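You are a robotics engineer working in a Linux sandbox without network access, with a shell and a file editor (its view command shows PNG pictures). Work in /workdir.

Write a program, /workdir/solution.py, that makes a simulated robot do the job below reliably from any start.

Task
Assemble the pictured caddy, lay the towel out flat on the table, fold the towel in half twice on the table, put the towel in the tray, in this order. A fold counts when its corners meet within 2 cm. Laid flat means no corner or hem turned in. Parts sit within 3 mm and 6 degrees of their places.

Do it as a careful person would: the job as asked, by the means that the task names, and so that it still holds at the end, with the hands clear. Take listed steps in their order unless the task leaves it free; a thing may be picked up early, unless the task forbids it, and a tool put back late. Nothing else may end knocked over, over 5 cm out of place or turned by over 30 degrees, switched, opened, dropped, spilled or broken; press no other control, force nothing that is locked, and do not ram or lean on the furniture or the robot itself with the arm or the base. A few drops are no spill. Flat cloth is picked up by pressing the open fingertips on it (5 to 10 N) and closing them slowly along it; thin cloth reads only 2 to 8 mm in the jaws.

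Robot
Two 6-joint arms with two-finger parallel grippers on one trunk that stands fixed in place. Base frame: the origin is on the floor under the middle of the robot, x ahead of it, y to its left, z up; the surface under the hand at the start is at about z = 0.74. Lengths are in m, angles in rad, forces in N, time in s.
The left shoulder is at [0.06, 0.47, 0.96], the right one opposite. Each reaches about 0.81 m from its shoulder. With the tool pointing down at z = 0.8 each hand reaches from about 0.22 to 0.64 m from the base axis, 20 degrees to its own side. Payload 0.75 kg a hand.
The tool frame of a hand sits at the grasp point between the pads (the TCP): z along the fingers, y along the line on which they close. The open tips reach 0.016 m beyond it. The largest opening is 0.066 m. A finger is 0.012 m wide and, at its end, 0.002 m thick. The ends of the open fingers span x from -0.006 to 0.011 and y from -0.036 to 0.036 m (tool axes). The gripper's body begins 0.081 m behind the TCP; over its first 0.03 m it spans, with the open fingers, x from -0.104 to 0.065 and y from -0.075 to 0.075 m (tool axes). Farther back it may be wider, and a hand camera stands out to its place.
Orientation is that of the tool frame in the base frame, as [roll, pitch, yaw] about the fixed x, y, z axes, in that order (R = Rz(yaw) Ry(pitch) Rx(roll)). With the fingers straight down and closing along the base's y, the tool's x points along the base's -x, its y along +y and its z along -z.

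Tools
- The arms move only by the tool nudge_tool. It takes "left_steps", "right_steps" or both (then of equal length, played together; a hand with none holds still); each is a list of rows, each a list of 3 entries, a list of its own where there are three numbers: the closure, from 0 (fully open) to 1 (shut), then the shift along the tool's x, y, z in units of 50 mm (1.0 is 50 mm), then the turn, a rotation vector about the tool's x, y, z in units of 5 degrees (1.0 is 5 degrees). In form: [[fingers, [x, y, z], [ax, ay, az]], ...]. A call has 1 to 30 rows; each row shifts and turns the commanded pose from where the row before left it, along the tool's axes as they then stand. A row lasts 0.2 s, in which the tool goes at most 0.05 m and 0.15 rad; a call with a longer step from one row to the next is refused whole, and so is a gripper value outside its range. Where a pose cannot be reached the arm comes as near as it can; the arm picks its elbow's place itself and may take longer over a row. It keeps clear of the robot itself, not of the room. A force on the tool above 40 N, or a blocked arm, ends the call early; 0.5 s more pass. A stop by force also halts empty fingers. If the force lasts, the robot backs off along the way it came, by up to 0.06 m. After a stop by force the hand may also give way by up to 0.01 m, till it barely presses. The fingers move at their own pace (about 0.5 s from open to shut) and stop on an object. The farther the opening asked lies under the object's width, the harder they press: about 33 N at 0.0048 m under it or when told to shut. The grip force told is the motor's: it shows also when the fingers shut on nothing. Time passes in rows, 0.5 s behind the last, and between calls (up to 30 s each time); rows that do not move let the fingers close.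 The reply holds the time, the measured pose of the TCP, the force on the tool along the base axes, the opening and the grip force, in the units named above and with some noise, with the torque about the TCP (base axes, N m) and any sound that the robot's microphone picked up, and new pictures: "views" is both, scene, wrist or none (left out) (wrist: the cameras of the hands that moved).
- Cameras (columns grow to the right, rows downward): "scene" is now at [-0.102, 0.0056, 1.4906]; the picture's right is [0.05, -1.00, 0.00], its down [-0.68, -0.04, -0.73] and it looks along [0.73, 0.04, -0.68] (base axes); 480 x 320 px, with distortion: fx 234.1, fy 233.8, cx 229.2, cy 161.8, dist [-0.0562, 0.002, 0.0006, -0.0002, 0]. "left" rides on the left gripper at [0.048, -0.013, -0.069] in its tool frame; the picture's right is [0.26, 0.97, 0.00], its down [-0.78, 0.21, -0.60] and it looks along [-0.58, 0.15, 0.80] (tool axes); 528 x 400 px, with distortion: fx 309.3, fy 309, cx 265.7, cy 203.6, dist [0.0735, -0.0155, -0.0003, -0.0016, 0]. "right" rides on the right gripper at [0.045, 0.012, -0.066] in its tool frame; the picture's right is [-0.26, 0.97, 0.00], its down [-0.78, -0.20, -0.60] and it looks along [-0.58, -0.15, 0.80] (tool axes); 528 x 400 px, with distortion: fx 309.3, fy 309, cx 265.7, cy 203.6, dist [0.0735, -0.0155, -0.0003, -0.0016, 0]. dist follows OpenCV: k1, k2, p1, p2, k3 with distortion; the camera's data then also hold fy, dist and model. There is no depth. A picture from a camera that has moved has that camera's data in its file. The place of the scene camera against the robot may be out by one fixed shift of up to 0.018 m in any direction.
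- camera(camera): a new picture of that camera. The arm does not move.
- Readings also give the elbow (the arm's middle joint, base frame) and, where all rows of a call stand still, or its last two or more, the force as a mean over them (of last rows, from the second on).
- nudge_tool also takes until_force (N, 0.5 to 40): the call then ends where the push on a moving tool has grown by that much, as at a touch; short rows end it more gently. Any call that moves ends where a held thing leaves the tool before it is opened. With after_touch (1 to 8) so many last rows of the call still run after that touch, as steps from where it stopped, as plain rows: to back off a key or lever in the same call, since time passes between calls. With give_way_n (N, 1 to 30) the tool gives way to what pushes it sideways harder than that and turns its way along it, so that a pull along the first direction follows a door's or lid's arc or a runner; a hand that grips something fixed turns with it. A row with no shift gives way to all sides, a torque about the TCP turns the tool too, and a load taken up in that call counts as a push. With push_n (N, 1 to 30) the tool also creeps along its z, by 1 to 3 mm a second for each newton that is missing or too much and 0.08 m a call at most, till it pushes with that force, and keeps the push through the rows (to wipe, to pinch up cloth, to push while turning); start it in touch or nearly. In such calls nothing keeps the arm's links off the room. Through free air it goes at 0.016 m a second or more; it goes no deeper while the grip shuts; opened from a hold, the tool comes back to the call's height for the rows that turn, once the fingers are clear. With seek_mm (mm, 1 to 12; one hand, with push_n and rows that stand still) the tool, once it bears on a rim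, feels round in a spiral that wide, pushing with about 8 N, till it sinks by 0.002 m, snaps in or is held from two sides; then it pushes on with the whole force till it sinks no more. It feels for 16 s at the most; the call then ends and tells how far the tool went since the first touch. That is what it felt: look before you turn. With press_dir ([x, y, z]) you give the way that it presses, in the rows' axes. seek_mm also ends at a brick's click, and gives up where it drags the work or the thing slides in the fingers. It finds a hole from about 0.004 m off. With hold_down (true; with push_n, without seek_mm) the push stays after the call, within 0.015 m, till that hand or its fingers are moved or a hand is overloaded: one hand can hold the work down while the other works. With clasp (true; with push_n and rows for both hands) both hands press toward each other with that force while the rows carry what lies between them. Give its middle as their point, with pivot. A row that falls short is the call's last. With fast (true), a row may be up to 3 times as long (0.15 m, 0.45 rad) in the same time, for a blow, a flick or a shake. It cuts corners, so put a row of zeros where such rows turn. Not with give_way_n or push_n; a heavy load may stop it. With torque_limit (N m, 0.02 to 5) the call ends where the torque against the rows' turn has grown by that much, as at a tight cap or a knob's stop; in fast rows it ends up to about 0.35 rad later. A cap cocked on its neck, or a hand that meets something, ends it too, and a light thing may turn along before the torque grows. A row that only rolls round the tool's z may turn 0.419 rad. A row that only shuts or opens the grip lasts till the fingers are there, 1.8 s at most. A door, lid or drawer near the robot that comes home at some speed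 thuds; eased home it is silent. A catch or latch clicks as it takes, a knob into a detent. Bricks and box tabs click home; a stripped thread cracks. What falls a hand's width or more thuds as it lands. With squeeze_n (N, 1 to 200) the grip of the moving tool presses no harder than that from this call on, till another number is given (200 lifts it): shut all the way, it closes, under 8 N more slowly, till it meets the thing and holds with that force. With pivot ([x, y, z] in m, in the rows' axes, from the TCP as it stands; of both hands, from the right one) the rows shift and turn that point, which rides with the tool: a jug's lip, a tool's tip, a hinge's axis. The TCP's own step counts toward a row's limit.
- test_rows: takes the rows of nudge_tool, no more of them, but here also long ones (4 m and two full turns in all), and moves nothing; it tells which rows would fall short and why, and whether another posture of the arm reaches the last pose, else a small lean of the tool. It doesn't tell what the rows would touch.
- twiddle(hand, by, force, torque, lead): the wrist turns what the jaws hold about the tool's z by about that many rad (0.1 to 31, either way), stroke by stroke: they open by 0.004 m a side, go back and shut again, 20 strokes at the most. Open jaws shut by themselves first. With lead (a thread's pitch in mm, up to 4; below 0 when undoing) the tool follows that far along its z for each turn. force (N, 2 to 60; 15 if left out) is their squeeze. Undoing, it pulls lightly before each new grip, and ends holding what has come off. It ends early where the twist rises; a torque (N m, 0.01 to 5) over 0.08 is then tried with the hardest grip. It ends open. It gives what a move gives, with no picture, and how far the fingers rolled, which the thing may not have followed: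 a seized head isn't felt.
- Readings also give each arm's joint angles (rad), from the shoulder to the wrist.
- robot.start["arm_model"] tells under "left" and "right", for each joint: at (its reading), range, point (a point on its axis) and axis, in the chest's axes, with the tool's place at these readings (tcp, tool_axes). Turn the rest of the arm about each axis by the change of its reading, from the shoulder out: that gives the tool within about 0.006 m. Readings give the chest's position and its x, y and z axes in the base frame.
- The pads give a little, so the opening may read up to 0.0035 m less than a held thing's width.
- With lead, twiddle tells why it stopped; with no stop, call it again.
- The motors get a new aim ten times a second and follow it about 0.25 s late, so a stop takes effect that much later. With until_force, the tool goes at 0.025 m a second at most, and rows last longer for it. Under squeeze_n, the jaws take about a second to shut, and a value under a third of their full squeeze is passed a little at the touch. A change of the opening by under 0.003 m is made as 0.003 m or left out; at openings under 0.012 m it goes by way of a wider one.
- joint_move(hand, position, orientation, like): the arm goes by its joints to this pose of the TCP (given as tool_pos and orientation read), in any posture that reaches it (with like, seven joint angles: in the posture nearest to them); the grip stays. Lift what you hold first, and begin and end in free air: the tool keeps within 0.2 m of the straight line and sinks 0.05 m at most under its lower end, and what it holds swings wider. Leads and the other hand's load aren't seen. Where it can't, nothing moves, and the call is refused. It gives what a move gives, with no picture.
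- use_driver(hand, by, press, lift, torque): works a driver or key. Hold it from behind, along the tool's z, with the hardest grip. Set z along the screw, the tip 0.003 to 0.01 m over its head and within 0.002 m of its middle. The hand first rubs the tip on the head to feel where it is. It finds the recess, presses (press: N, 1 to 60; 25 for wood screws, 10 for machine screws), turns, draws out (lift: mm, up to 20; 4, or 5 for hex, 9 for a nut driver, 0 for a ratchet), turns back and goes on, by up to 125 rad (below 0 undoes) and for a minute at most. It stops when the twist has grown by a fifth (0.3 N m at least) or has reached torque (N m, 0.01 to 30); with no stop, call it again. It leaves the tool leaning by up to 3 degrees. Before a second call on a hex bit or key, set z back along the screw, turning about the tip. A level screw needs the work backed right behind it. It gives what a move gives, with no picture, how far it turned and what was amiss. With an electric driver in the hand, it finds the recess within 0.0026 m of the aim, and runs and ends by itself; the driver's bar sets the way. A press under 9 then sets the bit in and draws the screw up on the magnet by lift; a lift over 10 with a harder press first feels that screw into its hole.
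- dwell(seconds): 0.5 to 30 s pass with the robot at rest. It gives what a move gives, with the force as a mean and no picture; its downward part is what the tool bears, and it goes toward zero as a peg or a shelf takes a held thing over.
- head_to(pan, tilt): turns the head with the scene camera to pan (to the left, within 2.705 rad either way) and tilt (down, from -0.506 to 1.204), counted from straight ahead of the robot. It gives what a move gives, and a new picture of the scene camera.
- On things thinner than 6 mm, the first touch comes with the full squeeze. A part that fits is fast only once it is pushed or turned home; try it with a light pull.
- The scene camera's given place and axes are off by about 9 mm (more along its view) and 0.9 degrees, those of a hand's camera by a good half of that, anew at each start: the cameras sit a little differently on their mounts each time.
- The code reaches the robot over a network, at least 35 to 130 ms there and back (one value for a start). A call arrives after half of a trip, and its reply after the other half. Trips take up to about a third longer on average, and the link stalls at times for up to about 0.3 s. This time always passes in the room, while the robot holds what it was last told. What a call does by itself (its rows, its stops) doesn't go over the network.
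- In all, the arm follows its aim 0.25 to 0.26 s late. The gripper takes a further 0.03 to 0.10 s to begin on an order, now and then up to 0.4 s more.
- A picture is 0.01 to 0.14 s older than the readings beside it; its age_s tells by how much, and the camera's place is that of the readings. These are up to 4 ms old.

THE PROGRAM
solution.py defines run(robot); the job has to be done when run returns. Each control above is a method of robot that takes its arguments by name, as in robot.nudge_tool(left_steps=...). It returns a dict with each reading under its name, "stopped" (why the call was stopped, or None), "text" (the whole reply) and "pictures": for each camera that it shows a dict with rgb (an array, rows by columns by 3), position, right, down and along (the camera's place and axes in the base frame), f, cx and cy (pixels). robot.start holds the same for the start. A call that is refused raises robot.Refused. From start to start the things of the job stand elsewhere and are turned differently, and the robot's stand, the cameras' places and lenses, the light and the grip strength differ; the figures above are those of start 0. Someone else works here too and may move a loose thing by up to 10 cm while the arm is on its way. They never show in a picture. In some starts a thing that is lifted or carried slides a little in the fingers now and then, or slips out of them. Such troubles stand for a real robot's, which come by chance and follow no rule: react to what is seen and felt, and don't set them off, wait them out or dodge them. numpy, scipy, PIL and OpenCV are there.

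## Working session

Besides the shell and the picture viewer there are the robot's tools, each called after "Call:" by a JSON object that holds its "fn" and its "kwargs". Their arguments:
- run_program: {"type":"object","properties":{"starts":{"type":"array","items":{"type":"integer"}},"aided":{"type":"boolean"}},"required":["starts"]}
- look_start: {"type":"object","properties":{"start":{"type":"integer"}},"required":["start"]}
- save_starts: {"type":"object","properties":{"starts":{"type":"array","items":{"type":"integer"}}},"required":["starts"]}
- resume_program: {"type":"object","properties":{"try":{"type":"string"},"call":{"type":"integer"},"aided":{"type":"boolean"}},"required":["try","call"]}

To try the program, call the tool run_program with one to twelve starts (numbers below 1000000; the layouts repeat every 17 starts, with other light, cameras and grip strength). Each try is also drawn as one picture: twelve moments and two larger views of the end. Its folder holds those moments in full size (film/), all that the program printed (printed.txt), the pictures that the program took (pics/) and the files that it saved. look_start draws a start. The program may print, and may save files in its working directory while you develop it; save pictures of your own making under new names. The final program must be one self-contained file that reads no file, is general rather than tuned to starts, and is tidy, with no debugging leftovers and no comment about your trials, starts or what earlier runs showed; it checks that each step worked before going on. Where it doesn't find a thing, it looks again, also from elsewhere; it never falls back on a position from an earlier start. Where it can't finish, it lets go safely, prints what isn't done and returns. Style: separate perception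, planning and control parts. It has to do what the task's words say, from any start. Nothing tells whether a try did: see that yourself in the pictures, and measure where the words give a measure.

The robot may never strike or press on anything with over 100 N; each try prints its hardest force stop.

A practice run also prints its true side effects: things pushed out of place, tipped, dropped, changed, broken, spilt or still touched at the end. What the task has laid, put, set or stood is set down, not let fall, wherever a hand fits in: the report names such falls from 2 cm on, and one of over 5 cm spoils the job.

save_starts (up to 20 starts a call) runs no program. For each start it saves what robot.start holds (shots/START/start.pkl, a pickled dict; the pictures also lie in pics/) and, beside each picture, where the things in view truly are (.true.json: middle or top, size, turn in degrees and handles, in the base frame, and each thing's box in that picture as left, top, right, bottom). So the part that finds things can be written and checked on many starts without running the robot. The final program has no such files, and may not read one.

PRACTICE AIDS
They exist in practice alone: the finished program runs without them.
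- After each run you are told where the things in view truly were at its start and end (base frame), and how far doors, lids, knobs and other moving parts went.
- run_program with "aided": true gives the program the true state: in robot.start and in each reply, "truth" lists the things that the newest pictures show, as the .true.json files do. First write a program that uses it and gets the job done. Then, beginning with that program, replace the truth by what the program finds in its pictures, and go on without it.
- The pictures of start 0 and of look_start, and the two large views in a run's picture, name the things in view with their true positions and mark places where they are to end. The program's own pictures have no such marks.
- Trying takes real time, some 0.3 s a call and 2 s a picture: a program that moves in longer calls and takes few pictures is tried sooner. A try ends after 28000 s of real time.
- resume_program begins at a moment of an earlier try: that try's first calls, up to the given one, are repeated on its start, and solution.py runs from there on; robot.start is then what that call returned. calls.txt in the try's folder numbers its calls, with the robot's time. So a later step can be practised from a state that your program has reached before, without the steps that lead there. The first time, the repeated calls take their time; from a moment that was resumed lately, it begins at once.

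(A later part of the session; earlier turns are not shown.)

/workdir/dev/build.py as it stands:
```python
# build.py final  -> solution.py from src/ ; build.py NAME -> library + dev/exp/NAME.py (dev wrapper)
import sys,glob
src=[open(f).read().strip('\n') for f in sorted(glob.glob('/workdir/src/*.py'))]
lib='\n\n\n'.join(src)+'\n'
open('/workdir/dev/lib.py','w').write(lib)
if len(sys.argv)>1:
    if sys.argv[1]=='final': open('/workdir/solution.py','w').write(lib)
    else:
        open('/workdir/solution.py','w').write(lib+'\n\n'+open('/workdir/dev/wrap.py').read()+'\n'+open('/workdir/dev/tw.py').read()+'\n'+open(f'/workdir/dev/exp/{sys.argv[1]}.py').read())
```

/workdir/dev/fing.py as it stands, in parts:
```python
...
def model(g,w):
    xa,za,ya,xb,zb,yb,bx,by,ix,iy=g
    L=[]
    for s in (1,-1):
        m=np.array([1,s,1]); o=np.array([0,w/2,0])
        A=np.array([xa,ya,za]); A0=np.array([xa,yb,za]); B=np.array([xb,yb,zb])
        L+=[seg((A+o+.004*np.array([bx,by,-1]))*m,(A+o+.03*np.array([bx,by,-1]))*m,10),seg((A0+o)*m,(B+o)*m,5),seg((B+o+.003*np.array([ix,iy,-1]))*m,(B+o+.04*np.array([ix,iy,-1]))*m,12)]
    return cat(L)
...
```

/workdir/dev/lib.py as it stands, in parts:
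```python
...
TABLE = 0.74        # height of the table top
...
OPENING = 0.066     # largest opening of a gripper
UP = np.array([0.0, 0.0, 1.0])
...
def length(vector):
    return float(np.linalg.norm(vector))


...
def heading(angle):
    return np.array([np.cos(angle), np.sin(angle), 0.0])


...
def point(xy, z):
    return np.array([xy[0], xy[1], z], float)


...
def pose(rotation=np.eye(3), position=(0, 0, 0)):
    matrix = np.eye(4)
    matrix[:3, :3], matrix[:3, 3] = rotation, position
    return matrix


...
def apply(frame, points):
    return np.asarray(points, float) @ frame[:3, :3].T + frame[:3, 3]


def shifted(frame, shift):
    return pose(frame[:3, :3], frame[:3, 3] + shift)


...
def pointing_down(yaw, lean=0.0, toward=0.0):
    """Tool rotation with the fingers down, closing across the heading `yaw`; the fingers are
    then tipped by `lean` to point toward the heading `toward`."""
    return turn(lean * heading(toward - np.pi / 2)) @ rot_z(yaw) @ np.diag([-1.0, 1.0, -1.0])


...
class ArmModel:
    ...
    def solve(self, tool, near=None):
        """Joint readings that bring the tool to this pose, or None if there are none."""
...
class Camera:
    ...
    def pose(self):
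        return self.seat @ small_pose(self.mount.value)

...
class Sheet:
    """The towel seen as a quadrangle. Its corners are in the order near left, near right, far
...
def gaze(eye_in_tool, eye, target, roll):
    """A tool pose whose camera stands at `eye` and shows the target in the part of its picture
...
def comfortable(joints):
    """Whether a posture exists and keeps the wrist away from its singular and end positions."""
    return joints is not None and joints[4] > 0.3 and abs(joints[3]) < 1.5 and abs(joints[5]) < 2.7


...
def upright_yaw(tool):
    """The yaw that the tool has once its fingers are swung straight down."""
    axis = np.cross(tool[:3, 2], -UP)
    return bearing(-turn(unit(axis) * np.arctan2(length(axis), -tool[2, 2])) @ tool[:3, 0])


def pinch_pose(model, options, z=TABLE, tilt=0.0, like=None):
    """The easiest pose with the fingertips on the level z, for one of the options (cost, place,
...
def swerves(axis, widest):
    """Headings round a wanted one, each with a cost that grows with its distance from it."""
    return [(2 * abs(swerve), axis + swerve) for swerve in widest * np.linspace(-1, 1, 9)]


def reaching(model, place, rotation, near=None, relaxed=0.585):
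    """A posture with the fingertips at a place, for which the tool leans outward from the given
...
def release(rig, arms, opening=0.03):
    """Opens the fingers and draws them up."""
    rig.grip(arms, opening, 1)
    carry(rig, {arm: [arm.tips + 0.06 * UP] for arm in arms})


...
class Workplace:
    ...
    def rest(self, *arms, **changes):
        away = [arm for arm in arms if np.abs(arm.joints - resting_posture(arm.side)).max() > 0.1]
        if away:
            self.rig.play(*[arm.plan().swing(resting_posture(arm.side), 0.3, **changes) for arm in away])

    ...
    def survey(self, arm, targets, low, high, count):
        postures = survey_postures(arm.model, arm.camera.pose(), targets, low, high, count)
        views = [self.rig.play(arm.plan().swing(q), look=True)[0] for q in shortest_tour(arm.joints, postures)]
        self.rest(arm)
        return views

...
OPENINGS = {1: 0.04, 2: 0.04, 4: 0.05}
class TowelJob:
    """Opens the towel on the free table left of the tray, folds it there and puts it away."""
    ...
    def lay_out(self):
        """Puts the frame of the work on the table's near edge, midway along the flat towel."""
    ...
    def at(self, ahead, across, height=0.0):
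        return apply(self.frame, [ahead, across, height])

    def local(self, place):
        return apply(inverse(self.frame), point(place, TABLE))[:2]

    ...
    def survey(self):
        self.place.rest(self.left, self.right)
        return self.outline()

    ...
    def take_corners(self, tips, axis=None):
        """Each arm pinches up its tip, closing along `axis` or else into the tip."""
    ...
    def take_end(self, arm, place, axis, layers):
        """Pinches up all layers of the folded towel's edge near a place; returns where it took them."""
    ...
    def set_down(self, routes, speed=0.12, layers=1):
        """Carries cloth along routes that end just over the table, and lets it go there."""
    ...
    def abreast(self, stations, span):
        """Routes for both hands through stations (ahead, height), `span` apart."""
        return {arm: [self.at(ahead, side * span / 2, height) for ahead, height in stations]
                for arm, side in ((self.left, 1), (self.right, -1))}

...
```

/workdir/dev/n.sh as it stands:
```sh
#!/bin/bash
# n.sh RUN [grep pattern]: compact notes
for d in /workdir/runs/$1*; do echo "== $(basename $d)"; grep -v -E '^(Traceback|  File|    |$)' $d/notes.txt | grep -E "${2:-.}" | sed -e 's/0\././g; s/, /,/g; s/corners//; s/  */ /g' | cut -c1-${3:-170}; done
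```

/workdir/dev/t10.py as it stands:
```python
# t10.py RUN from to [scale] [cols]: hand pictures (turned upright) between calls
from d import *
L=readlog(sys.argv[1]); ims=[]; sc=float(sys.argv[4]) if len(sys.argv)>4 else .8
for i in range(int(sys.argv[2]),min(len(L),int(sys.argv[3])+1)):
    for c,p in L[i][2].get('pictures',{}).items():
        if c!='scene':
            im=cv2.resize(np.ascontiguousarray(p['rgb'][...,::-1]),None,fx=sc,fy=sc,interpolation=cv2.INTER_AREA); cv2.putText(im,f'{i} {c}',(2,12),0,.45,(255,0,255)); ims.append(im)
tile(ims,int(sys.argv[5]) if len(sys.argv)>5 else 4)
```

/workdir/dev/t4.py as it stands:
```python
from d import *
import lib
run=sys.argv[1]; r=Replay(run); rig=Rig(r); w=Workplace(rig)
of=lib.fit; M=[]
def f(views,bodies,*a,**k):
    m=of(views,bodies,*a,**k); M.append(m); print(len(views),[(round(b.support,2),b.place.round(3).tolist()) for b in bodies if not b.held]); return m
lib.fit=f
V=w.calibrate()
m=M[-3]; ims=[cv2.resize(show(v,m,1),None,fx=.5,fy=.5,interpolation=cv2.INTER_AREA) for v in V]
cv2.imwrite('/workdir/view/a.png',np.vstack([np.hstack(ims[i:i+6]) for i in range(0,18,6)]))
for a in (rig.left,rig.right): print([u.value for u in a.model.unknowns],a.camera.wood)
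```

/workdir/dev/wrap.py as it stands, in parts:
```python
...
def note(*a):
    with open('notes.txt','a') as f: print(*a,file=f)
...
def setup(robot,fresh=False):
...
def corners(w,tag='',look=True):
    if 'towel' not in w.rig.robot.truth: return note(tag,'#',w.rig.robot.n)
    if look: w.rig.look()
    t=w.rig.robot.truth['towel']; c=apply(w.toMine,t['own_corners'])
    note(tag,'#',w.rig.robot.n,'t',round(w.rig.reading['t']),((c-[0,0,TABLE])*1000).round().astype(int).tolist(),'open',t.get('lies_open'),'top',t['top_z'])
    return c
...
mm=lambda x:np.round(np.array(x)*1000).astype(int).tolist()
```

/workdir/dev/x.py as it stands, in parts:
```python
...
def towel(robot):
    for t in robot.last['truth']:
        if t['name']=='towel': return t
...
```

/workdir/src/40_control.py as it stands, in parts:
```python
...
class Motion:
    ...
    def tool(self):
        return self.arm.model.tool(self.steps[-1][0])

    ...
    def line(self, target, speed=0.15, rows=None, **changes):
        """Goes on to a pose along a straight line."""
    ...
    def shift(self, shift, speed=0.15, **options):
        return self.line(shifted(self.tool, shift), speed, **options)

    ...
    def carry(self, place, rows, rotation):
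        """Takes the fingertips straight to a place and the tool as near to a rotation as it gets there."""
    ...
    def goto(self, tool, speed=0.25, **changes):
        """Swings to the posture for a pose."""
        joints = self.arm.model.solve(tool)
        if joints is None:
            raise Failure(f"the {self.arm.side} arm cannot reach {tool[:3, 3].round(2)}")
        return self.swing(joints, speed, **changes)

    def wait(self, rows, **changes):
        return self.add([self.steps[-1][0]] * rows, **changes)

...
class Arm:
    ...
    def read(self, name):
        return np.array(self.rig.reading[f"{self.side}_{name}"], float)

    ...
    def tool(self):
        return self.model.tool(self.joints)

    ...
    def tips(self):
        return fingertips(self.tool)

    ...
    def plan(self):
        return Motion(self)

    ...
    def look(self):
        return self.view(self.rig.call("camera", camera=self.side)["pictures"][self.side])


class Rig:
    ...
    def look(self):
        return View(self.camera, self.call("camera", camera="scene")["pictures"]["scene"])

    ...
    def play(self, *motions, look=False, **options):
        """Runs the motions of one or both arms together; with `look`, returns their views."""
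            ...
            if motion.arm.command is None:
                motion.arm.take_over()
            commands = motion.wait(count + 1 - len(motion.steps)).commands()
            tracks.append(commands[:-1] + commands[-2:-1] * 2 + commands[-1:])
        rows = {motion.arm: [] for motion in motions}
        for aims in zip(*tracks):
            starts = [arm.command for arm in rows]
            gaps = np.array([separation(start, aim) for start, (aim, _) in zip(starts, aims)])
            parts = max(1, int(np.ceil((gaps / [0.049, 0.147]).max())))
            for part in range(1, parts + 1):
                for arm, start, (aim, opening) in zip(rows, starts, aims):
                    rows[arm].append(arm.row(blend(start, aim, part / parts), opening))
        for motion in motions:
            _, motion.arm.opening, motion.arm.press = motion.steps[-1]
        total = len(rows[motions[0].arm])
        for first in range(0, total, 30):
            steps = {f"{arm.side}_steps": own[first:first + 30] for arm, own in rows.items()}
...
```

View /workdir/view/a.png

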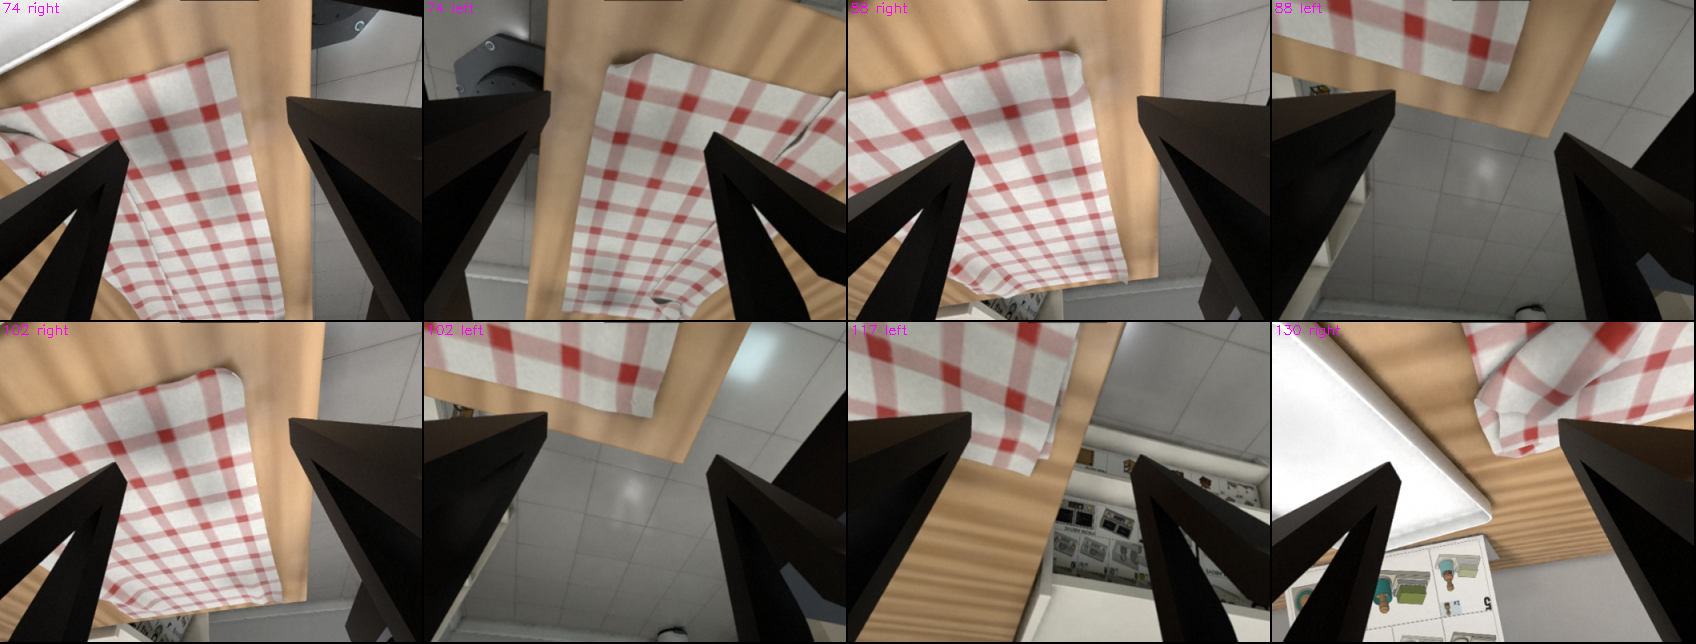

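```bash
cd /workdir/dev; cat t8.py; python t8.py; cat exp/t4.py | head -60
```

```text
from d import *
for s in range(17):
    T=json.load(open(glob.glob(f'/workdir/shots/{s}/pics/*scene.true.json')[0])); T=T if isinstance(T,list) else T.get('things',T)
    T={t['name']:t for t in T}; tr=T.get('tray') or dict(T['towel tray'],centre=T['towel tray']['top']); tb=T['table']
    P=apply(pose(rot_z(np.radians(tr['yaw']+90)),point(tr['centre'],TABLE)),outline(.155,.12,0,.02))
    c=tb['top_centre'] if 'top_centre' in tb else [v for k,v in tb.items() if isinstance(v,list) and len(v)==3][0]; xn=c[0]-min(tb['size'][:2])/2-.01; yl=c[1]+max(tb['size'][:2])/2+.01; y0=P[:,1].max()
    print(s,'xn',round(xn,3),'yl',round(yl,3),'ytray',round(y0,3),'tray',np.round(tr['centre'][:2],2),round(tr['yaw']+90),'traynear',round(P[:,0].min()-xn,3),'reach far',round(np.hypot(xn+.35-.06,y0+.045+.47),3),'mid',round(np.hypot(xn+.12-.06,y0+.04+.47),3),'L->tray',round(np.hypot(tr['centre'][0]-.1-.06,tr['centre'][1]-.47),2))
print(tb)
0 xn 0.245 yl 0.485 ytray -0.061 tray [ 0.47 -0.19] -6 traynear 0.064 reach far 0.702 mid 0.543 L->tray 0.73
1 xn 0.295 yl 0.535 ytray 0.003 tray [ 0.54 -0.14] 13 traynear 0.073 reach far 0.781 mid 0.624 L->tray 0.72
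2 xn 0.245 yl 0.485 ytray -0.065 tray [ 0.42 -0.19] 1 traynear 0.023 reach far 0.699 mid 0.54 L->tray 0.71
3 xn 0.245 yl 0.585 ytray 0.065 tray [ 0.47 -0.09] -16 traynear 0.047 reach far 0.789 mid 0.651 L->tray 0.64
4 xn 0.245 yl 0.585 ytray 0.054 tray [ 0.43 -0.08] 7 traynear 0.02 reach far 0.781 mid 0.641 L->tray 0.61
5 xn 0.295 yl 0.435 ytray -0.114 tray [ 0.54 -0.26] -10 traynear 0.075 reach far 0.709 mid 0.532 L->tray 0.82
6 xn 0.245 yl 0.485 ytray -0.088 tray [ 0.47 -0.21] -1 traynear 0.07 reach far 0.685 mid 0.521 L->tray 0.75
7 xn 0.295 yl 0.485 ytray -0.075 tray [ 0.52 -0.2 ] -3 traynear 0.063 reach far 0.732 mid 0.561 L->tray 0.76
8 xn 0.245 yl 0.535 ytray 0.002 tray [ 0.48 -0.14] 10 traynear 0.061 reach far 0.744 mid 0.596 L->tray 0.69
9 xn 0.245 yl 0.535 ytray 0.007 tray [ 0.45 -0.14] 12 traynear 0.036 reach far 0.747 mid 0.6 L->tray 0.68
10 xn 0.295 yl 0.535 ytray -0.056 tray [ 0.53 -0.18] -1 traynear 0.08 reach far 0.744 mid 0.577 L->tray 0.75
11 xn 0.245 yl 0.485 ytray -0.065 tray [ 0.46 -0.19] 2 traynear 0.055 reach far 0.699 mid 0.539 L->tray 0.72
12 xn 0.245 yl 0.585 ytray 0.003 tray [ 0.44 -0.12] -1 traynear 0.038 reach far 0.745 mid 0.597 L->tray 0.65
13 xn 0.245 yl 0.485 ytray -0.089 tray [ 0.46 -0.22] -3 traynear 0.06 reach far 0.684 mid 0.52 L->tray 0.75
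14 xn 0.295 yl 0.535 ytray -0.037 tray [ 0.57 -0.16] 0 traynear 0.116 reach far 0.755 mid 0.591 L->tray 0.75
15 xn 0.245 yl 0.385 ytray -0.16 tray [ 0.5 -0.3] -8 traynear 0.09 reach far 0.642 mid 0.464 L->tray 0.84
16 xn 0.295 yl 0.435 ytray -0.132 tray [ 0.5  -0.27] -7 traynear 0.037 reach far 0.699 mid 0.518 L->tray 0.81
{'name': 'table', 'top': [0.695, -0.46, 0.74], 'size': [1.77, 0.78], 'yaw': 90.0}
@guarded
def run(robot):
    rig,w=setup(robot); L,R=rig.left,rig.right; y0=free_right(w); xn=w.near_edge.place[0]
    c=corners(w,'start'); ks=sorted(np.argsort(c[:,0])[:2],key=lambda k:-c[k,1])
    Vb=(.06,.037,0,7,10,0)
    J=pinch_near(w,ks,[Vb,Vb]); lay_flat(w,xn,y0,.09); spread([L,R],.06,3); corners(w,'flat')
    H=np.pi/4
    VS=[((.045,.028,0,7,8,0),3),((.045,.028,0,7,8,1.5),0),((.045,.028,0,7,8,-1.5),3),((.045,(.026,.015),H,7,8,0),3),((.045,(.012,.015),H,7,8,0),0),((.03,.021,0,7,6,0),0),((.045,.017,0,7,8,0),0),((.035,.028,np.pi/2,7,6,0),0)]
    for V,press in VS:
        try:
            J=pinch_near(w,ks,[V])
            if J is None: continue
            carry2(L,R,[tip(L)+[.08,0,.08]],[tip(R)+[.08,0,.08]]); c=corners(w,'high'); note('  flap',[((c[k]-tip(a))*1000).round(0) for a,k in zip((L,R),ks)],L.width,R.width)
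            P=[apply(T,TIPS).mean(0) for a,T in J]
            carry2(L,R,[P[0]+[.03,0,.03],P[0]+[0,0,.005]],[P[1]+[.03,0,.03],P[1]+[0,0,.005]],ends=[T for a,T in J],speed=.12)
            spread([L,R],V[0],press); corners(w,f'after {press}')
        except Failure as f:
            note('  FAIL',f); release([L,R])
    w.rest(L,R); corners(w,'end')
```

```bash
cd /workdir; python - <<'E'
import re
p='src/40_control.py'; s=open(p).read()
s=s.replace("""            parts = max(1, int(np.ceil((gaps / [0.049, 0.147]).max())))""","""            parts = max(1, int(np.ceil((gaps / [0.049, 0.147]).max() / (3 if options.get("fast") else 1))))""")
open(p,'w').write(s)
E
cat > dev/exp/e1.py <<'E'
def tc(w): w.rig.look(); return apply(w.toMine,w.rig.robot.truth['towel']['own_corners'])
def slide(rig,moves,z,press=0,speed=.06):
    # moves: arm -> (start xy,end xy,axis)
    ms=[]; P={}
    for a,(p,q,ax) in moves.items():
        P[a]=T=pinch_pose(a.model,[(0,p,ax)],TABLE+z)
        ms.append(a.plan().goto(shifted(T,.04*UP),opening=0.0).line(T,.05).wait(1,press=press).wait(1))
    rig.play(*ms)
    note('   down',[(mm(a.tips-[0,0,TABLE]),a.read('mean force')[2]) for a in moves])
    rig.play(*[a.plan().line(shifted(P[a],point(q-p,0)),speed) for a,(p,q,ax) in moves.items()])
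    note('   end',[(mm(a.tips-[0,0,TABLE]),a.read('ft_force')[2]) for a in moves])
    rig.play(*[a.plan().wait(1,press=0).shift(.06*UP,opening=.03) for a in moves])
def fling(J,far,near,span,d,n,hold,h0,fast):
    rig=J.rig; L,R=rig.left,rig.right; rot={}
    for a,s in ((L,1),(R,-1)):
        rot[a]=a.model.tool(reaching(a.model,J.at(far,s*span/2,h0),pointing_down(upright_yaw(a.tool))))[:3,:3]
    carry(rig,J.abreast([(.14,.16),(far-d,h0+.02),(far-d,h0)],span),.2,rot)
    rig.play(*[a.plan().wait(5) for a in (L,R)])
    st=[(far,h0,n)]+([(far,h0-.01*hold,hold)] if hold else [])+[(far-.04,.27,1),(near+.15,.15,3),(near+.03,.035,4),(near,.02,2)]
    ms=[]
    for a,s in ((L,1),(R,-1)):
        m=a.plan()
        for i,(x,h,k) in enumerate(st): m.carry(J.at(x,s*span/2,h),k,rot[a] if h>.2 else pointing_down(upright_yaw(a.tool)))
        ms.append(m)
    t=rig.reading['t']; rig.play(*ms,fast=fast); t=rig.reading['t']-t
    c=tc(J.place); far2=sorted(c[np.argsort(c[:,0])[2:]],key=lambda p:-p[1])
    note('fling #',rig.robot.n,(d,n,hold,h0,fast),'dt',round(t,1),'rows',len(ms[0].steps),'far',[mm([J.local(p)[0]-far,J.local(p)[1],p[2]-TABLE]) for p in far2],'len',mm([length(p[:2]-a.tips[:2]) for p,a in zip(far2,(L,R))]),'open',rig.robot.truth['towel']['lies_open'])
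@guarded
def run(robot):
    rig,w=setup(robot); J=TowelJob(w); J.lay_out(); L,R=rig.left,rig.right
    c=corners(w,'start'); pl,pr=c[3,:2],c[0,:2]
    d=heading(-np.pi/4)[:2]
    slide(rig,{L:(pl+.045*d,pl-.02*d,-np.pi/4)},.0035); corners(w,'swept')
    d=heading(np.pi/4)[:2]
    slide(rig,{R:(pr+.045*d,pr-.0*d,np.pi/4)},.0035); corners(w,'swept')
    c=tc(w); pl,pr=c[3,:2],c[0,:2]
    slide(rig,{L:(pl+[.015,-.07],pl+[.008,-.003],np.pi/2),R:(pr+[.015,.07],pr+[.008,.003],np.pi/2)},.002,5); corners(w,'ironed')
    sheet=Sheet(J.survey()); J.take_corners({L:sheet.tips[0],R:sheet.tips[1]},0.0)
    span=length(L.tips-R.tips)-.004; far=.33; near=.04
    for V in ((.1,2,0,.34,True),(.1,2,1,.34,True),(.1,2,2,.34,True),(.16,2,1,.34,True),(.22,2,1,.35,True),(.22,3,1,.35,True),(.22,2,0,.35,True),(.14,3,1,.34,False)):
        try: fling(J,far,near,span,*V)
        except Failure as f: note('FAIL',V,f)
    J.set_down(J.abreast([(near-.005,.005)],span)); J.survey()
E
python dev/build.py e1; sed -n 95,104p runs/020_start8/calls.txt | cut -c1-120
```

```text
95 275.9 s nudge_tool
96 282.0 s nudge_tool
97 283.0 s nudge_tool
98 284.8 s nudge_tool
99 291.4 s nudge_tool
100 292.2 s nudge_tool
101 292.3 s camera
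102 299.1 s nudge_tool
103 302.3 s nudge_tool
104 303.9 s nudge_tool
```

Call:
{"fn": "resume_program", "kwargs": {"try": "020_start8", "call": 100, "aided": true}}

```text
start 8: the program ran to its end; ended at 302 s after 6 calls; force stops 0; side effects: none; picture: runs/021_start8/film.png
truly, at the start (base frame, m): sink caddy middle [0.325, -0.493, 0.751], turned -61.0 degrees; soap grid middle [0.505, -0.4, 0.758], turned -91.0 degrees; brush cup middle [0.461, -0.481, 0.773], turned -91.0 degrees; olive soap middle [0.598, -0.413, 0.76], turned -176.0 degrees; pot brush middle [0.555, -0.483, 0.79], turned -91.0 degrees; towel middle [0.501, 0.326, 0.759], its own corners [[0.527, 0.235, 0.741], [0.399, 0.288, 0.774], [0.463, 0.361, 0.747], [0.683, 0.432, 0.741]], 28% lying open; table top [0.645, -0.36, 0.74], turned 90.0 degrees; towel tray top [0.476, -0.14, 0.744], turned -80.0 degrees; tray middle [0.476, -0.14, 0.754], turned -80.0 degrees; yellow soap board middle [0.509, -0.424, 0.744], turned -91.0 degrees
truly, at the end (base frame, m): sink caddy middle [0.325, -0.493, 0.751], turned -61.0 degrees; soap grid middle [0.505, -0.4, 0.758], turned -91.0 degrees; brush cup middle [0.461, -0.481, 0.773], turned -91.0 degrees; olive soap middle [0.598, -0.413, 0.76], turned -176.0 degrees; pot brush middle [0.555, -0.483, 0.79], turned -91.0 degrees; towel middle [0.465, 0.272, 0.743], its own corners [[0.313, 0.036, 0.753], [0.591, 0.045, 0.741], [0.618, 0.511, 0.741], [0.292, 0.493, 0.754]], 92% lying open; table top [0.645, -0.36, 0.74], turned 90.0 degrees; towel tray top [0.476, -0.14, 0.744], turned -80.0 degrees
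EXC Failure('the place [0.35 0.07] is out of reach')
```

```bash
cd /workdir; ls runs | tail -2; dev/n.sh 021 . 200
```

```text
020_start8
021_start8
== 021_start8
start # 1 t 292 [[318,38,13],[596,47,1],[624,513,1],[298,494,15]] open .92 top .769
 down [([329,462,6],np.float64(1.36))]
 end [([283,511,5],np.float64(1.6))]
swept # 6 t 302 [[318,38,13],[596,47,1],[624,513,1],[298,495,14]] open .92 top .769
<run_path>.Failure: the place [.35 .07] is out of reach
wall 16 cpu 1
```

```bash
cd /workdir; python - <<'E'
p='dev/exp/e1.py'; s=open(p).read()
a=s.index("    d=heading(-np.pi/4)[:2]"); b=s.index("    sheet=Sheet(J.survey()); J.take")
s=s[:a]+"""    slide(rig,{L:(pl+[.015,-.07],pl+[.008,-.003],np.pi/2),R:(pr+[.015,.07],pr+[.008,.003],np.pi/2)},.002,6); corners(w,'ironed')
    c=tc(w); pl,pr=c[3,:2],c[0,:2]
    slide(rig,{L:(pl+[.01,-.008],pl+[.01,-.007],np.pi/2),R:(pr+[.01,.008],pr+[.01,.007],np.pi/2)},.002,12); corners(w,'pressed')
"""+s[b:]
s=s.replace("pinch_pose(a.model,[(0,p,ax)],TABLE+z)","pinch_pose(a.model,[(cost,p,way) for cost,way in swerves(ax,1.2)],TABLE+z)").replace("a.read('mean force')[2]","float(a.read('mean force')[2])").replace("a.read('ft_force')[2]","float(a.read('ft_force')[2])")
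open(p,'w').write(s)
E
python dev/build.py e1
```

```text
(no output)
```

Call:
{"fn": "resume_program", "kwargs": {"try": "020_start8", "call": 100, "aided": true}}

```text
start 8: the program ran to its end; ended at 332 s after 18 calls; force stops 0; side effects: none; picture: runs/022_start8/film.png
truly, at the start (base frame, m): sink caddy middle [0.325, -0.493, 0.751], turned -61.0 degrees; soap grid middle [0.505, -0.4, 0.758], turned -91.0 degrees; brush cup middle [0.461, -0.481, 0.773], turned -91.0 degrees; olive soap middle [0.598, -0.413, 0.76], turned -176.0 degrees; pot brush middle [0.555, -0.483, 0.79], turned -91.0 degrees; towel middle [0.501, 0.326, 0.759], its own corners [[0.527, 0.235, 0.741], [0.399, 0.288, 0.774], [0.463, 0.361, 0.747], [0.683, 0.432, 0.741]], 28% lying open; table top [0.645, -0.36, 0.74], turned 90.0 degrees; towel tray top [0.476, -0.14, 0.744], turned -80.0 degrees; tray middle [0.476, -0.14, 0.754], turned -80.0 degrees; yellow soap board middle [0.509, -0.424, 0.744], turned -91.0 degrees
truly, at the end (base frame, m): sink caddy middle [0.325, -0.493, 0.751], turned -61.0 degrees; soap grid middle [0.505, -0.4, 0.758], turned -91.0 degrees; brush cup middle [0.461, -0.481, 0.773], turned -91.0 degrees; olive soap middle [0.598, -0.413, 0.76], turned -176.0 degrees; towel middle [0.451, 0.303, 0.741], its own corners [[0.271, 0.082, 0.746], [0.601, 0.063, 0.746], [0.627, 0.527, 0.741], [0.3, 0.549, 0.751]], 99% lying open; table top [0.645, -0.36, 0.74], turned 90.0 degrees; towel tray top [0.476, -0.14, 0.744], turned -80.0 degrees; tray middle [0.476, -0.14, 0.754], turned -80.0 degrees
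EXC Failure('a corner of the towel is not where it was seen')
```

```bash
cd /workdir; dev/n.sh 022 . 200
```

```text
== 022_start8
start # 1 t 292 [[318,38,13],[596,47,1],[624,513,1],[298,494,15]] open .92 top .769
 down [([311,424,1],12.49),([334,105,4],4.58)]
 end [([306,487,1],12.1),([324,40,2],3.8)]
ironed # 8 t 309 [[278,83,7],[606,65,6],[633,529,1],[305,547,16]] open .99 top .756
 down [([311,537,2],12.63),([287,88,2],7.72)]
 end [([314,539,2],9.9),([287,88,2],1.8)]
pressed # 13 t 316 [[276,84,6],[606,65,6],[633,529,1],[306,551,11]] open .99 top .751
survey # 16 t 324 [[276,84,6],[606,65,6],[633,529,1],[306,551,11]] open .99 top .751
 sheet [449,335,464,333] yaw -3 flaw 9 blunt [1,4,4,2] ang [99,97,96,93] area 1.05
<run_path>.Failure: a corner of the towel is not where it was seen
wall 63 cpu 1
```

```bash
cd /workdir
python - <<'E'
p='dev/exp/e1.py'; s=open(p).read()
a=s.index("    slide(rig,{L:(pl+[.015"); b=s.index("    sheet=Sheet(J.survey()); J.take")
s=s[:a]+s[b:]
open(p,'w').write(s)
E
python dev/build.py e1
```

```text
(no output)
```

Call:
{"fn": "resume_program", "kwargs": {"try": "020_start8", "call": 100, "aided": true}}

```text
start 8: the program ran to its end; ended at 414 s after 49 calls; force stops 0; side effects: none; picture: runs/023_start8/film.png
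truly, at the start (base frame, m): sink caddy middle [0.325, -0.493, 0.751], turned -61.0 degrees; soap grid middle [0.505, -0.4, 0.758], turned -91.0 degrees; brush cup middle [0.461, -0.481, 0.773], turned -91.0 degrees; olive soap middle [0.598, -0.413, 0.76], turned -176.0 degrees; pot brush middle [0.555, -0.483, 0.79], turned -91.0 degrees; towel middle [0.501, 0.326, 0.759], its own corners [[0.527, 0.235, 0.741], [0.399, 0.288, 0.774], [0.463, 0.361, 0.747], [0.683, 0.432, 0.741]], 28% lying open; table top [0.645, -0.36, 0.74], turned 90.0 degrees; towel tray top [0.476, -0.14, 0.744], turned -80.0 degrees; tray middle [0.476, -0.14, 0.754], turned -80.0 degrees; yellow soap board middle [0.509, -0.424, 0.744], turned -91.0 degrees
truly, at the end (base frame, m): sink caddy middle [0.325, -0.493, 0.751], turned -61.0 degrees; soap grid middle [0.505, -0.4, 0.758], turned -91.0 degrees; brush cup middle [0.461, -0.481, 0.773], turned -91.0 degrees; olive soap middle [0.598, -0.413, 0.76], turned -176.0 degrees; pot brush middle [0.555, -0.483, 0.79], turned -91.0 degrees; towel middle [0.428, 0.262, 0.741], its own corners [[0.268, 0.021, 0.744], [0.602, 0.034, 0.745], [0.582, 0.506, 0.741], [0.248, 0.488, 0.746]], 100% lying open; table top [0.645, -0.36, 0.74], turned 90.0 degrees; towel tray top [0.476, -0.14, 0.744], turned -80.0 degrees
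```

```bash
cd /workdir; dev/n.sh 023 . 200
```

```text
== 023_start8
start # 1 t 292 [[318,38,13],[596,47,1],[624,513,1],[298,494,15]] open .92 top .769
survey # 2 t 292 [[318,38,13],[596,47,1],[624,513,1],[298,494,15]] open .92 top .769
 sheet [463,306,471,320] yaw 1 flaw 9 blunt [3,8,5,4] ang [105,94,94,96] area 1.03
 pinch # 11 l at [315,489] axis 180 lean 1 w .0017 corner 3 [-3,-8,23]
 pinch # 11 r at [322,57] axis 180 lean 6 w .0014 corner 0 [1,-20,14]
fling # 15 (.1,2,0,.34,True) dt 3.7 rows 14 far [[10,223,1],[-36,-229,1]] len [297,254] open .88
fling # 19 (.1,2,1,.34,True) dt 4.0 rows 15 far [[13,242,1],[26,-230,6]] len [301,316] open .98
fling # 23 (.1,2,2,.34,True) dt 4.0 rows 16 far [[12,239,1],[25,-232,6]] len [302,316] open .98
fling # 27 (.16,2,1,.34,True) dt 3.9 rows 15 far [[13,241,1],[28,-231,6]] len [301,316] open .99
fling # 31 (.22,2,1,.35,True) dt 4.1 rows 15 far [[15,238,1],[25,-234,6]] len [302,316] open .98
fling # 35 (.22,3,1,.35,True) dt 4.2 rows 16 far [[13,241,1],[28,-231,6]] len [302,317] open .98
fling # 39 (.22,2,0,.35,True) dt 4.2 rows 14 far [[16,236,1],[26,-236,6]] len [302,316] open .98
fling # 43 (.14,3,1,.34,False) dt 5.2 rows 16 far [[12,241,1],[29,-231,6]] len [302,318] open .98
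survey # 49 t 414 [[273,23,4],[607,36,5],[588,508,1],[254,490,6]] open 1.0 top .747
wall 349 cpu 2
```

```bash
cd /workdir
cat > dev/ex.py <<'E'
def tc(w): w.rig.look(); return apply(w.toMine,w.rig.robot.truth['towel']['own_corners'])
def slide(rig,moves,z,press=0,speed=.04):
    ms=[]; P={}
    for a,(p,q,ax) in moves.items():
        P[a]=T=pinch_pose(a.model,[(cost,p,way) for cost,way in swerves(ax,1.2)],TABLE+z)
        ms.append(a.plan().goto(shifted(T,.04*UP),opening=0.0).line(T,.05).wait(1,press=press).wait(1))
    rig.play(*ms)
    note('   down',[(mm(a.tips-[0,0,TABLE]),float(a.read('mean force')[2])) for a in moves])
    rig.play(*[a.plan().line(shifted(P[a],point(q-p,0)),speed) for a,(p,q,ax) in moves.items()])
    note('   end',[(mm(a.tips-[0,0,TABLE]),float(a.read('ft_force')[2])) for a in moves])
    rig.play(*[a.plan().wait(1,press=0).shift(.06*UP,opening=.03) for a in moves])
def peek(a,target,off,roll=None):
    for r in ([roll] if roll is not None else [0,.5,-.5,1,-1,1.5,-1.5,2,-2]):
        T=gaze(a.camera.pose(),target+off,target,r)
        if comfortable(a.model.solve(T)): return a.rig.play(a.plan().goto(T,opening=a.opening and OPENING),look=True)[0]
    note('no peek')
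E
cat dev/build.py; cat > dev/exp/e2.py <<'E'
@guarded
def run(robot):
    rig,w=setup(robot); J=TowelJob(w); J.lay_out(); L,R=rig.left,rig.right
    c=corners(w,'start')
    peek(L,c[2]+[-.05,-.05,0],[-.04,0,.22]); peek(R,c[1]+[-.05,.05,0],[-.04,-.05,.22]); w.rest(R)
    p=c[3,:2]+[-.025,-.025]; slide(rig,{L:(p,p+(c[2]-c[3])[:2],0)},.004,4); w.rest(L); c=corners(w,'slid')
    sheet=Sheet(J.survey()); axis=sheet.yaw-np.pi/2
    le,re=sheet.corners[[0,3]].mean(0),sheet.corners[[1,2]].mean(0)
    OPENINGS[2]=.046
    J.take_end(L,le,axis,2); corners(w,'lifted'); start=L.tips[:2]; goal=re+.02*heading(axis+np.pi)[:2]
    at=lambda s,h:point(start+s*(goal-start),TABLE+h)
    for name,path in (('low',((.1,.05),(.5,.06),(.9,.05),(1,.012))),('mid',((.1,.07),(.5,.12),(.9,.06),(1,.012))),('high',((.1,.11),(.3,.18),(.5,.2),(.7,.18),(.9,.1),(1,.012)))):
        k=len(path)//2
        carry(rig,{L:[at(*x) for x in path[:k]]},.12); corners(w,name+'A')
        carry(rig,{L:[at(*x) for x in path[k:]]},.12); corners(w,name+'B'); note('  tips',mm(L.tips),L.width)
        peek(R,point(re,TABLE)+[0,.03,0],[0,-.2,.16]); w.rest(R)
        if name!='high':
            carry(rig,{L:[at(.9,.08),at(.5,.19),at(.1,.08),at(-.01,.012)]},.15); corners(w,name+'C')
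    release(rig,[L]); w.rest(L); corners(w,'end'); peek(R,point(re,TABLE)+[0,.06,0],[-.03,-.08,.22])
E
```

```text
# build.py final  -> solution.py from src/ ; build.py NAME -> library + dev/exp/NAME.py (dev wrapper)
import sys,glob
src=[open(f).read().strip('\n') for f in sorted(glob.glob('/workdir/src/*.py'))]
lib='\n\n\n'.join(src)+'\n'
open('/workdir/dev/lib.py','w').write(lib)
if len(sys.argv)>1:
    if sys.argv[1]=='final': open('/workdir/solution.py','w').write(lib)
    else:
        open('/workdir/solution.py','w').write(lib+'\n\n'+open('/workdir/dev/wrap.py').read()+'\n'+open('/workdir/dev/tw.py').read()+'\n'+open(f'/workdir/dev/exp/{sys.argv[1]}.py').read())
```

```bash
cd /workdir; sed -i "s#open('/workdir/dev/tw.py').read()+'\\\\n'+#open('/workdir/dev/tw.py').read()+'\\\\n'+open('/workdir/dev/ex.py').read()+'\\\\n'+#" dev/build.py; python dev/build.py e2; grep -c "def peek" solution.py
```

```text
1
```

Call:
{"fn": "resume_program", "kwargs": {"try": "020_start8", "call": 115, "aided": true}}

```text
start 8: the program ran to its end; ended at 463 s after 45 calls; force stops 0; side effects: none; picture: runs/024_start8/film.png
truly, at the start (base frame, m): sink caddy middle [0.325, -0.493, 0.751], turned -61.0 degrees; soap grid middle [0.505, -0.4, 0.758], turned -91.0 degrees; brush cup middle [0.461, -0.481, 0.773], turned -91.0 degrees; olive soap middle [0.598, -0.413, 0.76], turned -176.0 degrees; pot brush middle [0.555, -0.483, 0.79], turned -91.0 degrees; towel middle [0.501, 0.326, 0.759], its own corners [[0.527, 0.235, 0.741], [0.399, 0.288, 0.774], [0.463, 0.361, 0.747], [0.683, 0.432, 0.741]], 28% lying open; table top [0.645, -0.36, 0.74], turned 90.0 degrees; towel tray top [0.476, -0.14, 0.744], turned -80.0 degrees; tray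 middle [0.476, -0.14, 0.754], turned -80.0 degrees; yellow soap board middle [0.509, -0.424, 0.744], turned -91.0 degrees
truly, at the end (base frame, m): sink caddy middle [0.325, -0.493, 0.751], turned -61.0 degrees; soap grid middle [0.505, -0.4, 0.758], turned -91.0 degrees; brush cup middle [0.461, -0.481, 0.773], turned -91.0 degrees; olive soap middle [0.598, -0.413, 0.76], turned -176.0 degrees; towel middle [0.411, 0.158, 0.746], its own corners [[0.495, 0.051, 0.742], [0.489, 0.055, 0.741], [0.488, 0.055, 0.745], [0.43, 0.097, 0.743]], 26% lying open; table top [0.645, -0.36, 0.74], turned 90.0 degrees; towel tray top [0.476, -0.14, 0.744], turned -80.0 degrees; tray middle [0.476, -0.14, 0.754], turned -80.0 degrees
```

```bash
cd /workdir; dev/n.sh 024 . 200; cd dev; python t10.py 024_start8 0 200
```

```text
== 024_start8
start # 1 t 332 [[492,33,2],[486,39,1],[475,510,1],[499,496,1]] open .5 top .757
 down [([472,471,4],4.59)]
 end [([447,486,3],5.7)]
slid # 11 t 364 [[501,47,2],[494,53,1],[454,525,1],[478,514,1]] open .5 top .757
survey # 12 t 364 [[501,47,2],[494,53,1],[454,525,1],[478,514,1]] open .5 top .757
 sheet [482,157,484,153] yaw 5 flaw 15 blunt [13,5,8,16] ang [67,89,91,133] area .53
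 pinch # 17 l at [388,505] axis 95 lean 6 w .0027 corner 2 [63,15,-8]
lifted # 18 t 379 [[501,52,2],[495,58,1],[452,523,24],[470,520,9]] open .49 top .783
lowA # 20 t 382 [[501,52,2],[495,58,1],[467,274,61],[423,286,3]] open .35 top .812
lowB # 22 t 386 [[501,51,2],[495,57,1],[491,57,12],[442,111,3]] open .26 top .771
 tips [425,65,759] .0031
lowC # 26 t 403 [[501,52,2],[494,57,1],[451,527,1],[416,452,10]] open .48 top .764
midA # 28 t 407 [[501,52,2],[494,57,1],[468,299,122],[413,273,59]] open .33 top .872
midB # 30 t 410 [[501,52,2],[495,57,1],[491,56,14],[445,112,3]] open .26 top .771
 tips [425,66,759] .0031
midC # 34 t 428 [[500,53,2],[494,57,1],[452,527,1],[415,452,9]] open .48 top .765
highA # 36 t 432 [[500,53,2],[494,57,1],[462,269,174],[406,278,139]] open .29 top .952
highB # 38 t 436 [[500,53,2],[494,57,1],[492,57,14],[435,98,3]] open .26 top .772
 tips [425,63,758] .0031
end # 44 t 456 [[500,53,2],[494,57,1],[493,57,5],[435,99,3]] open .26 top .771
wall 369 cpu 2
```

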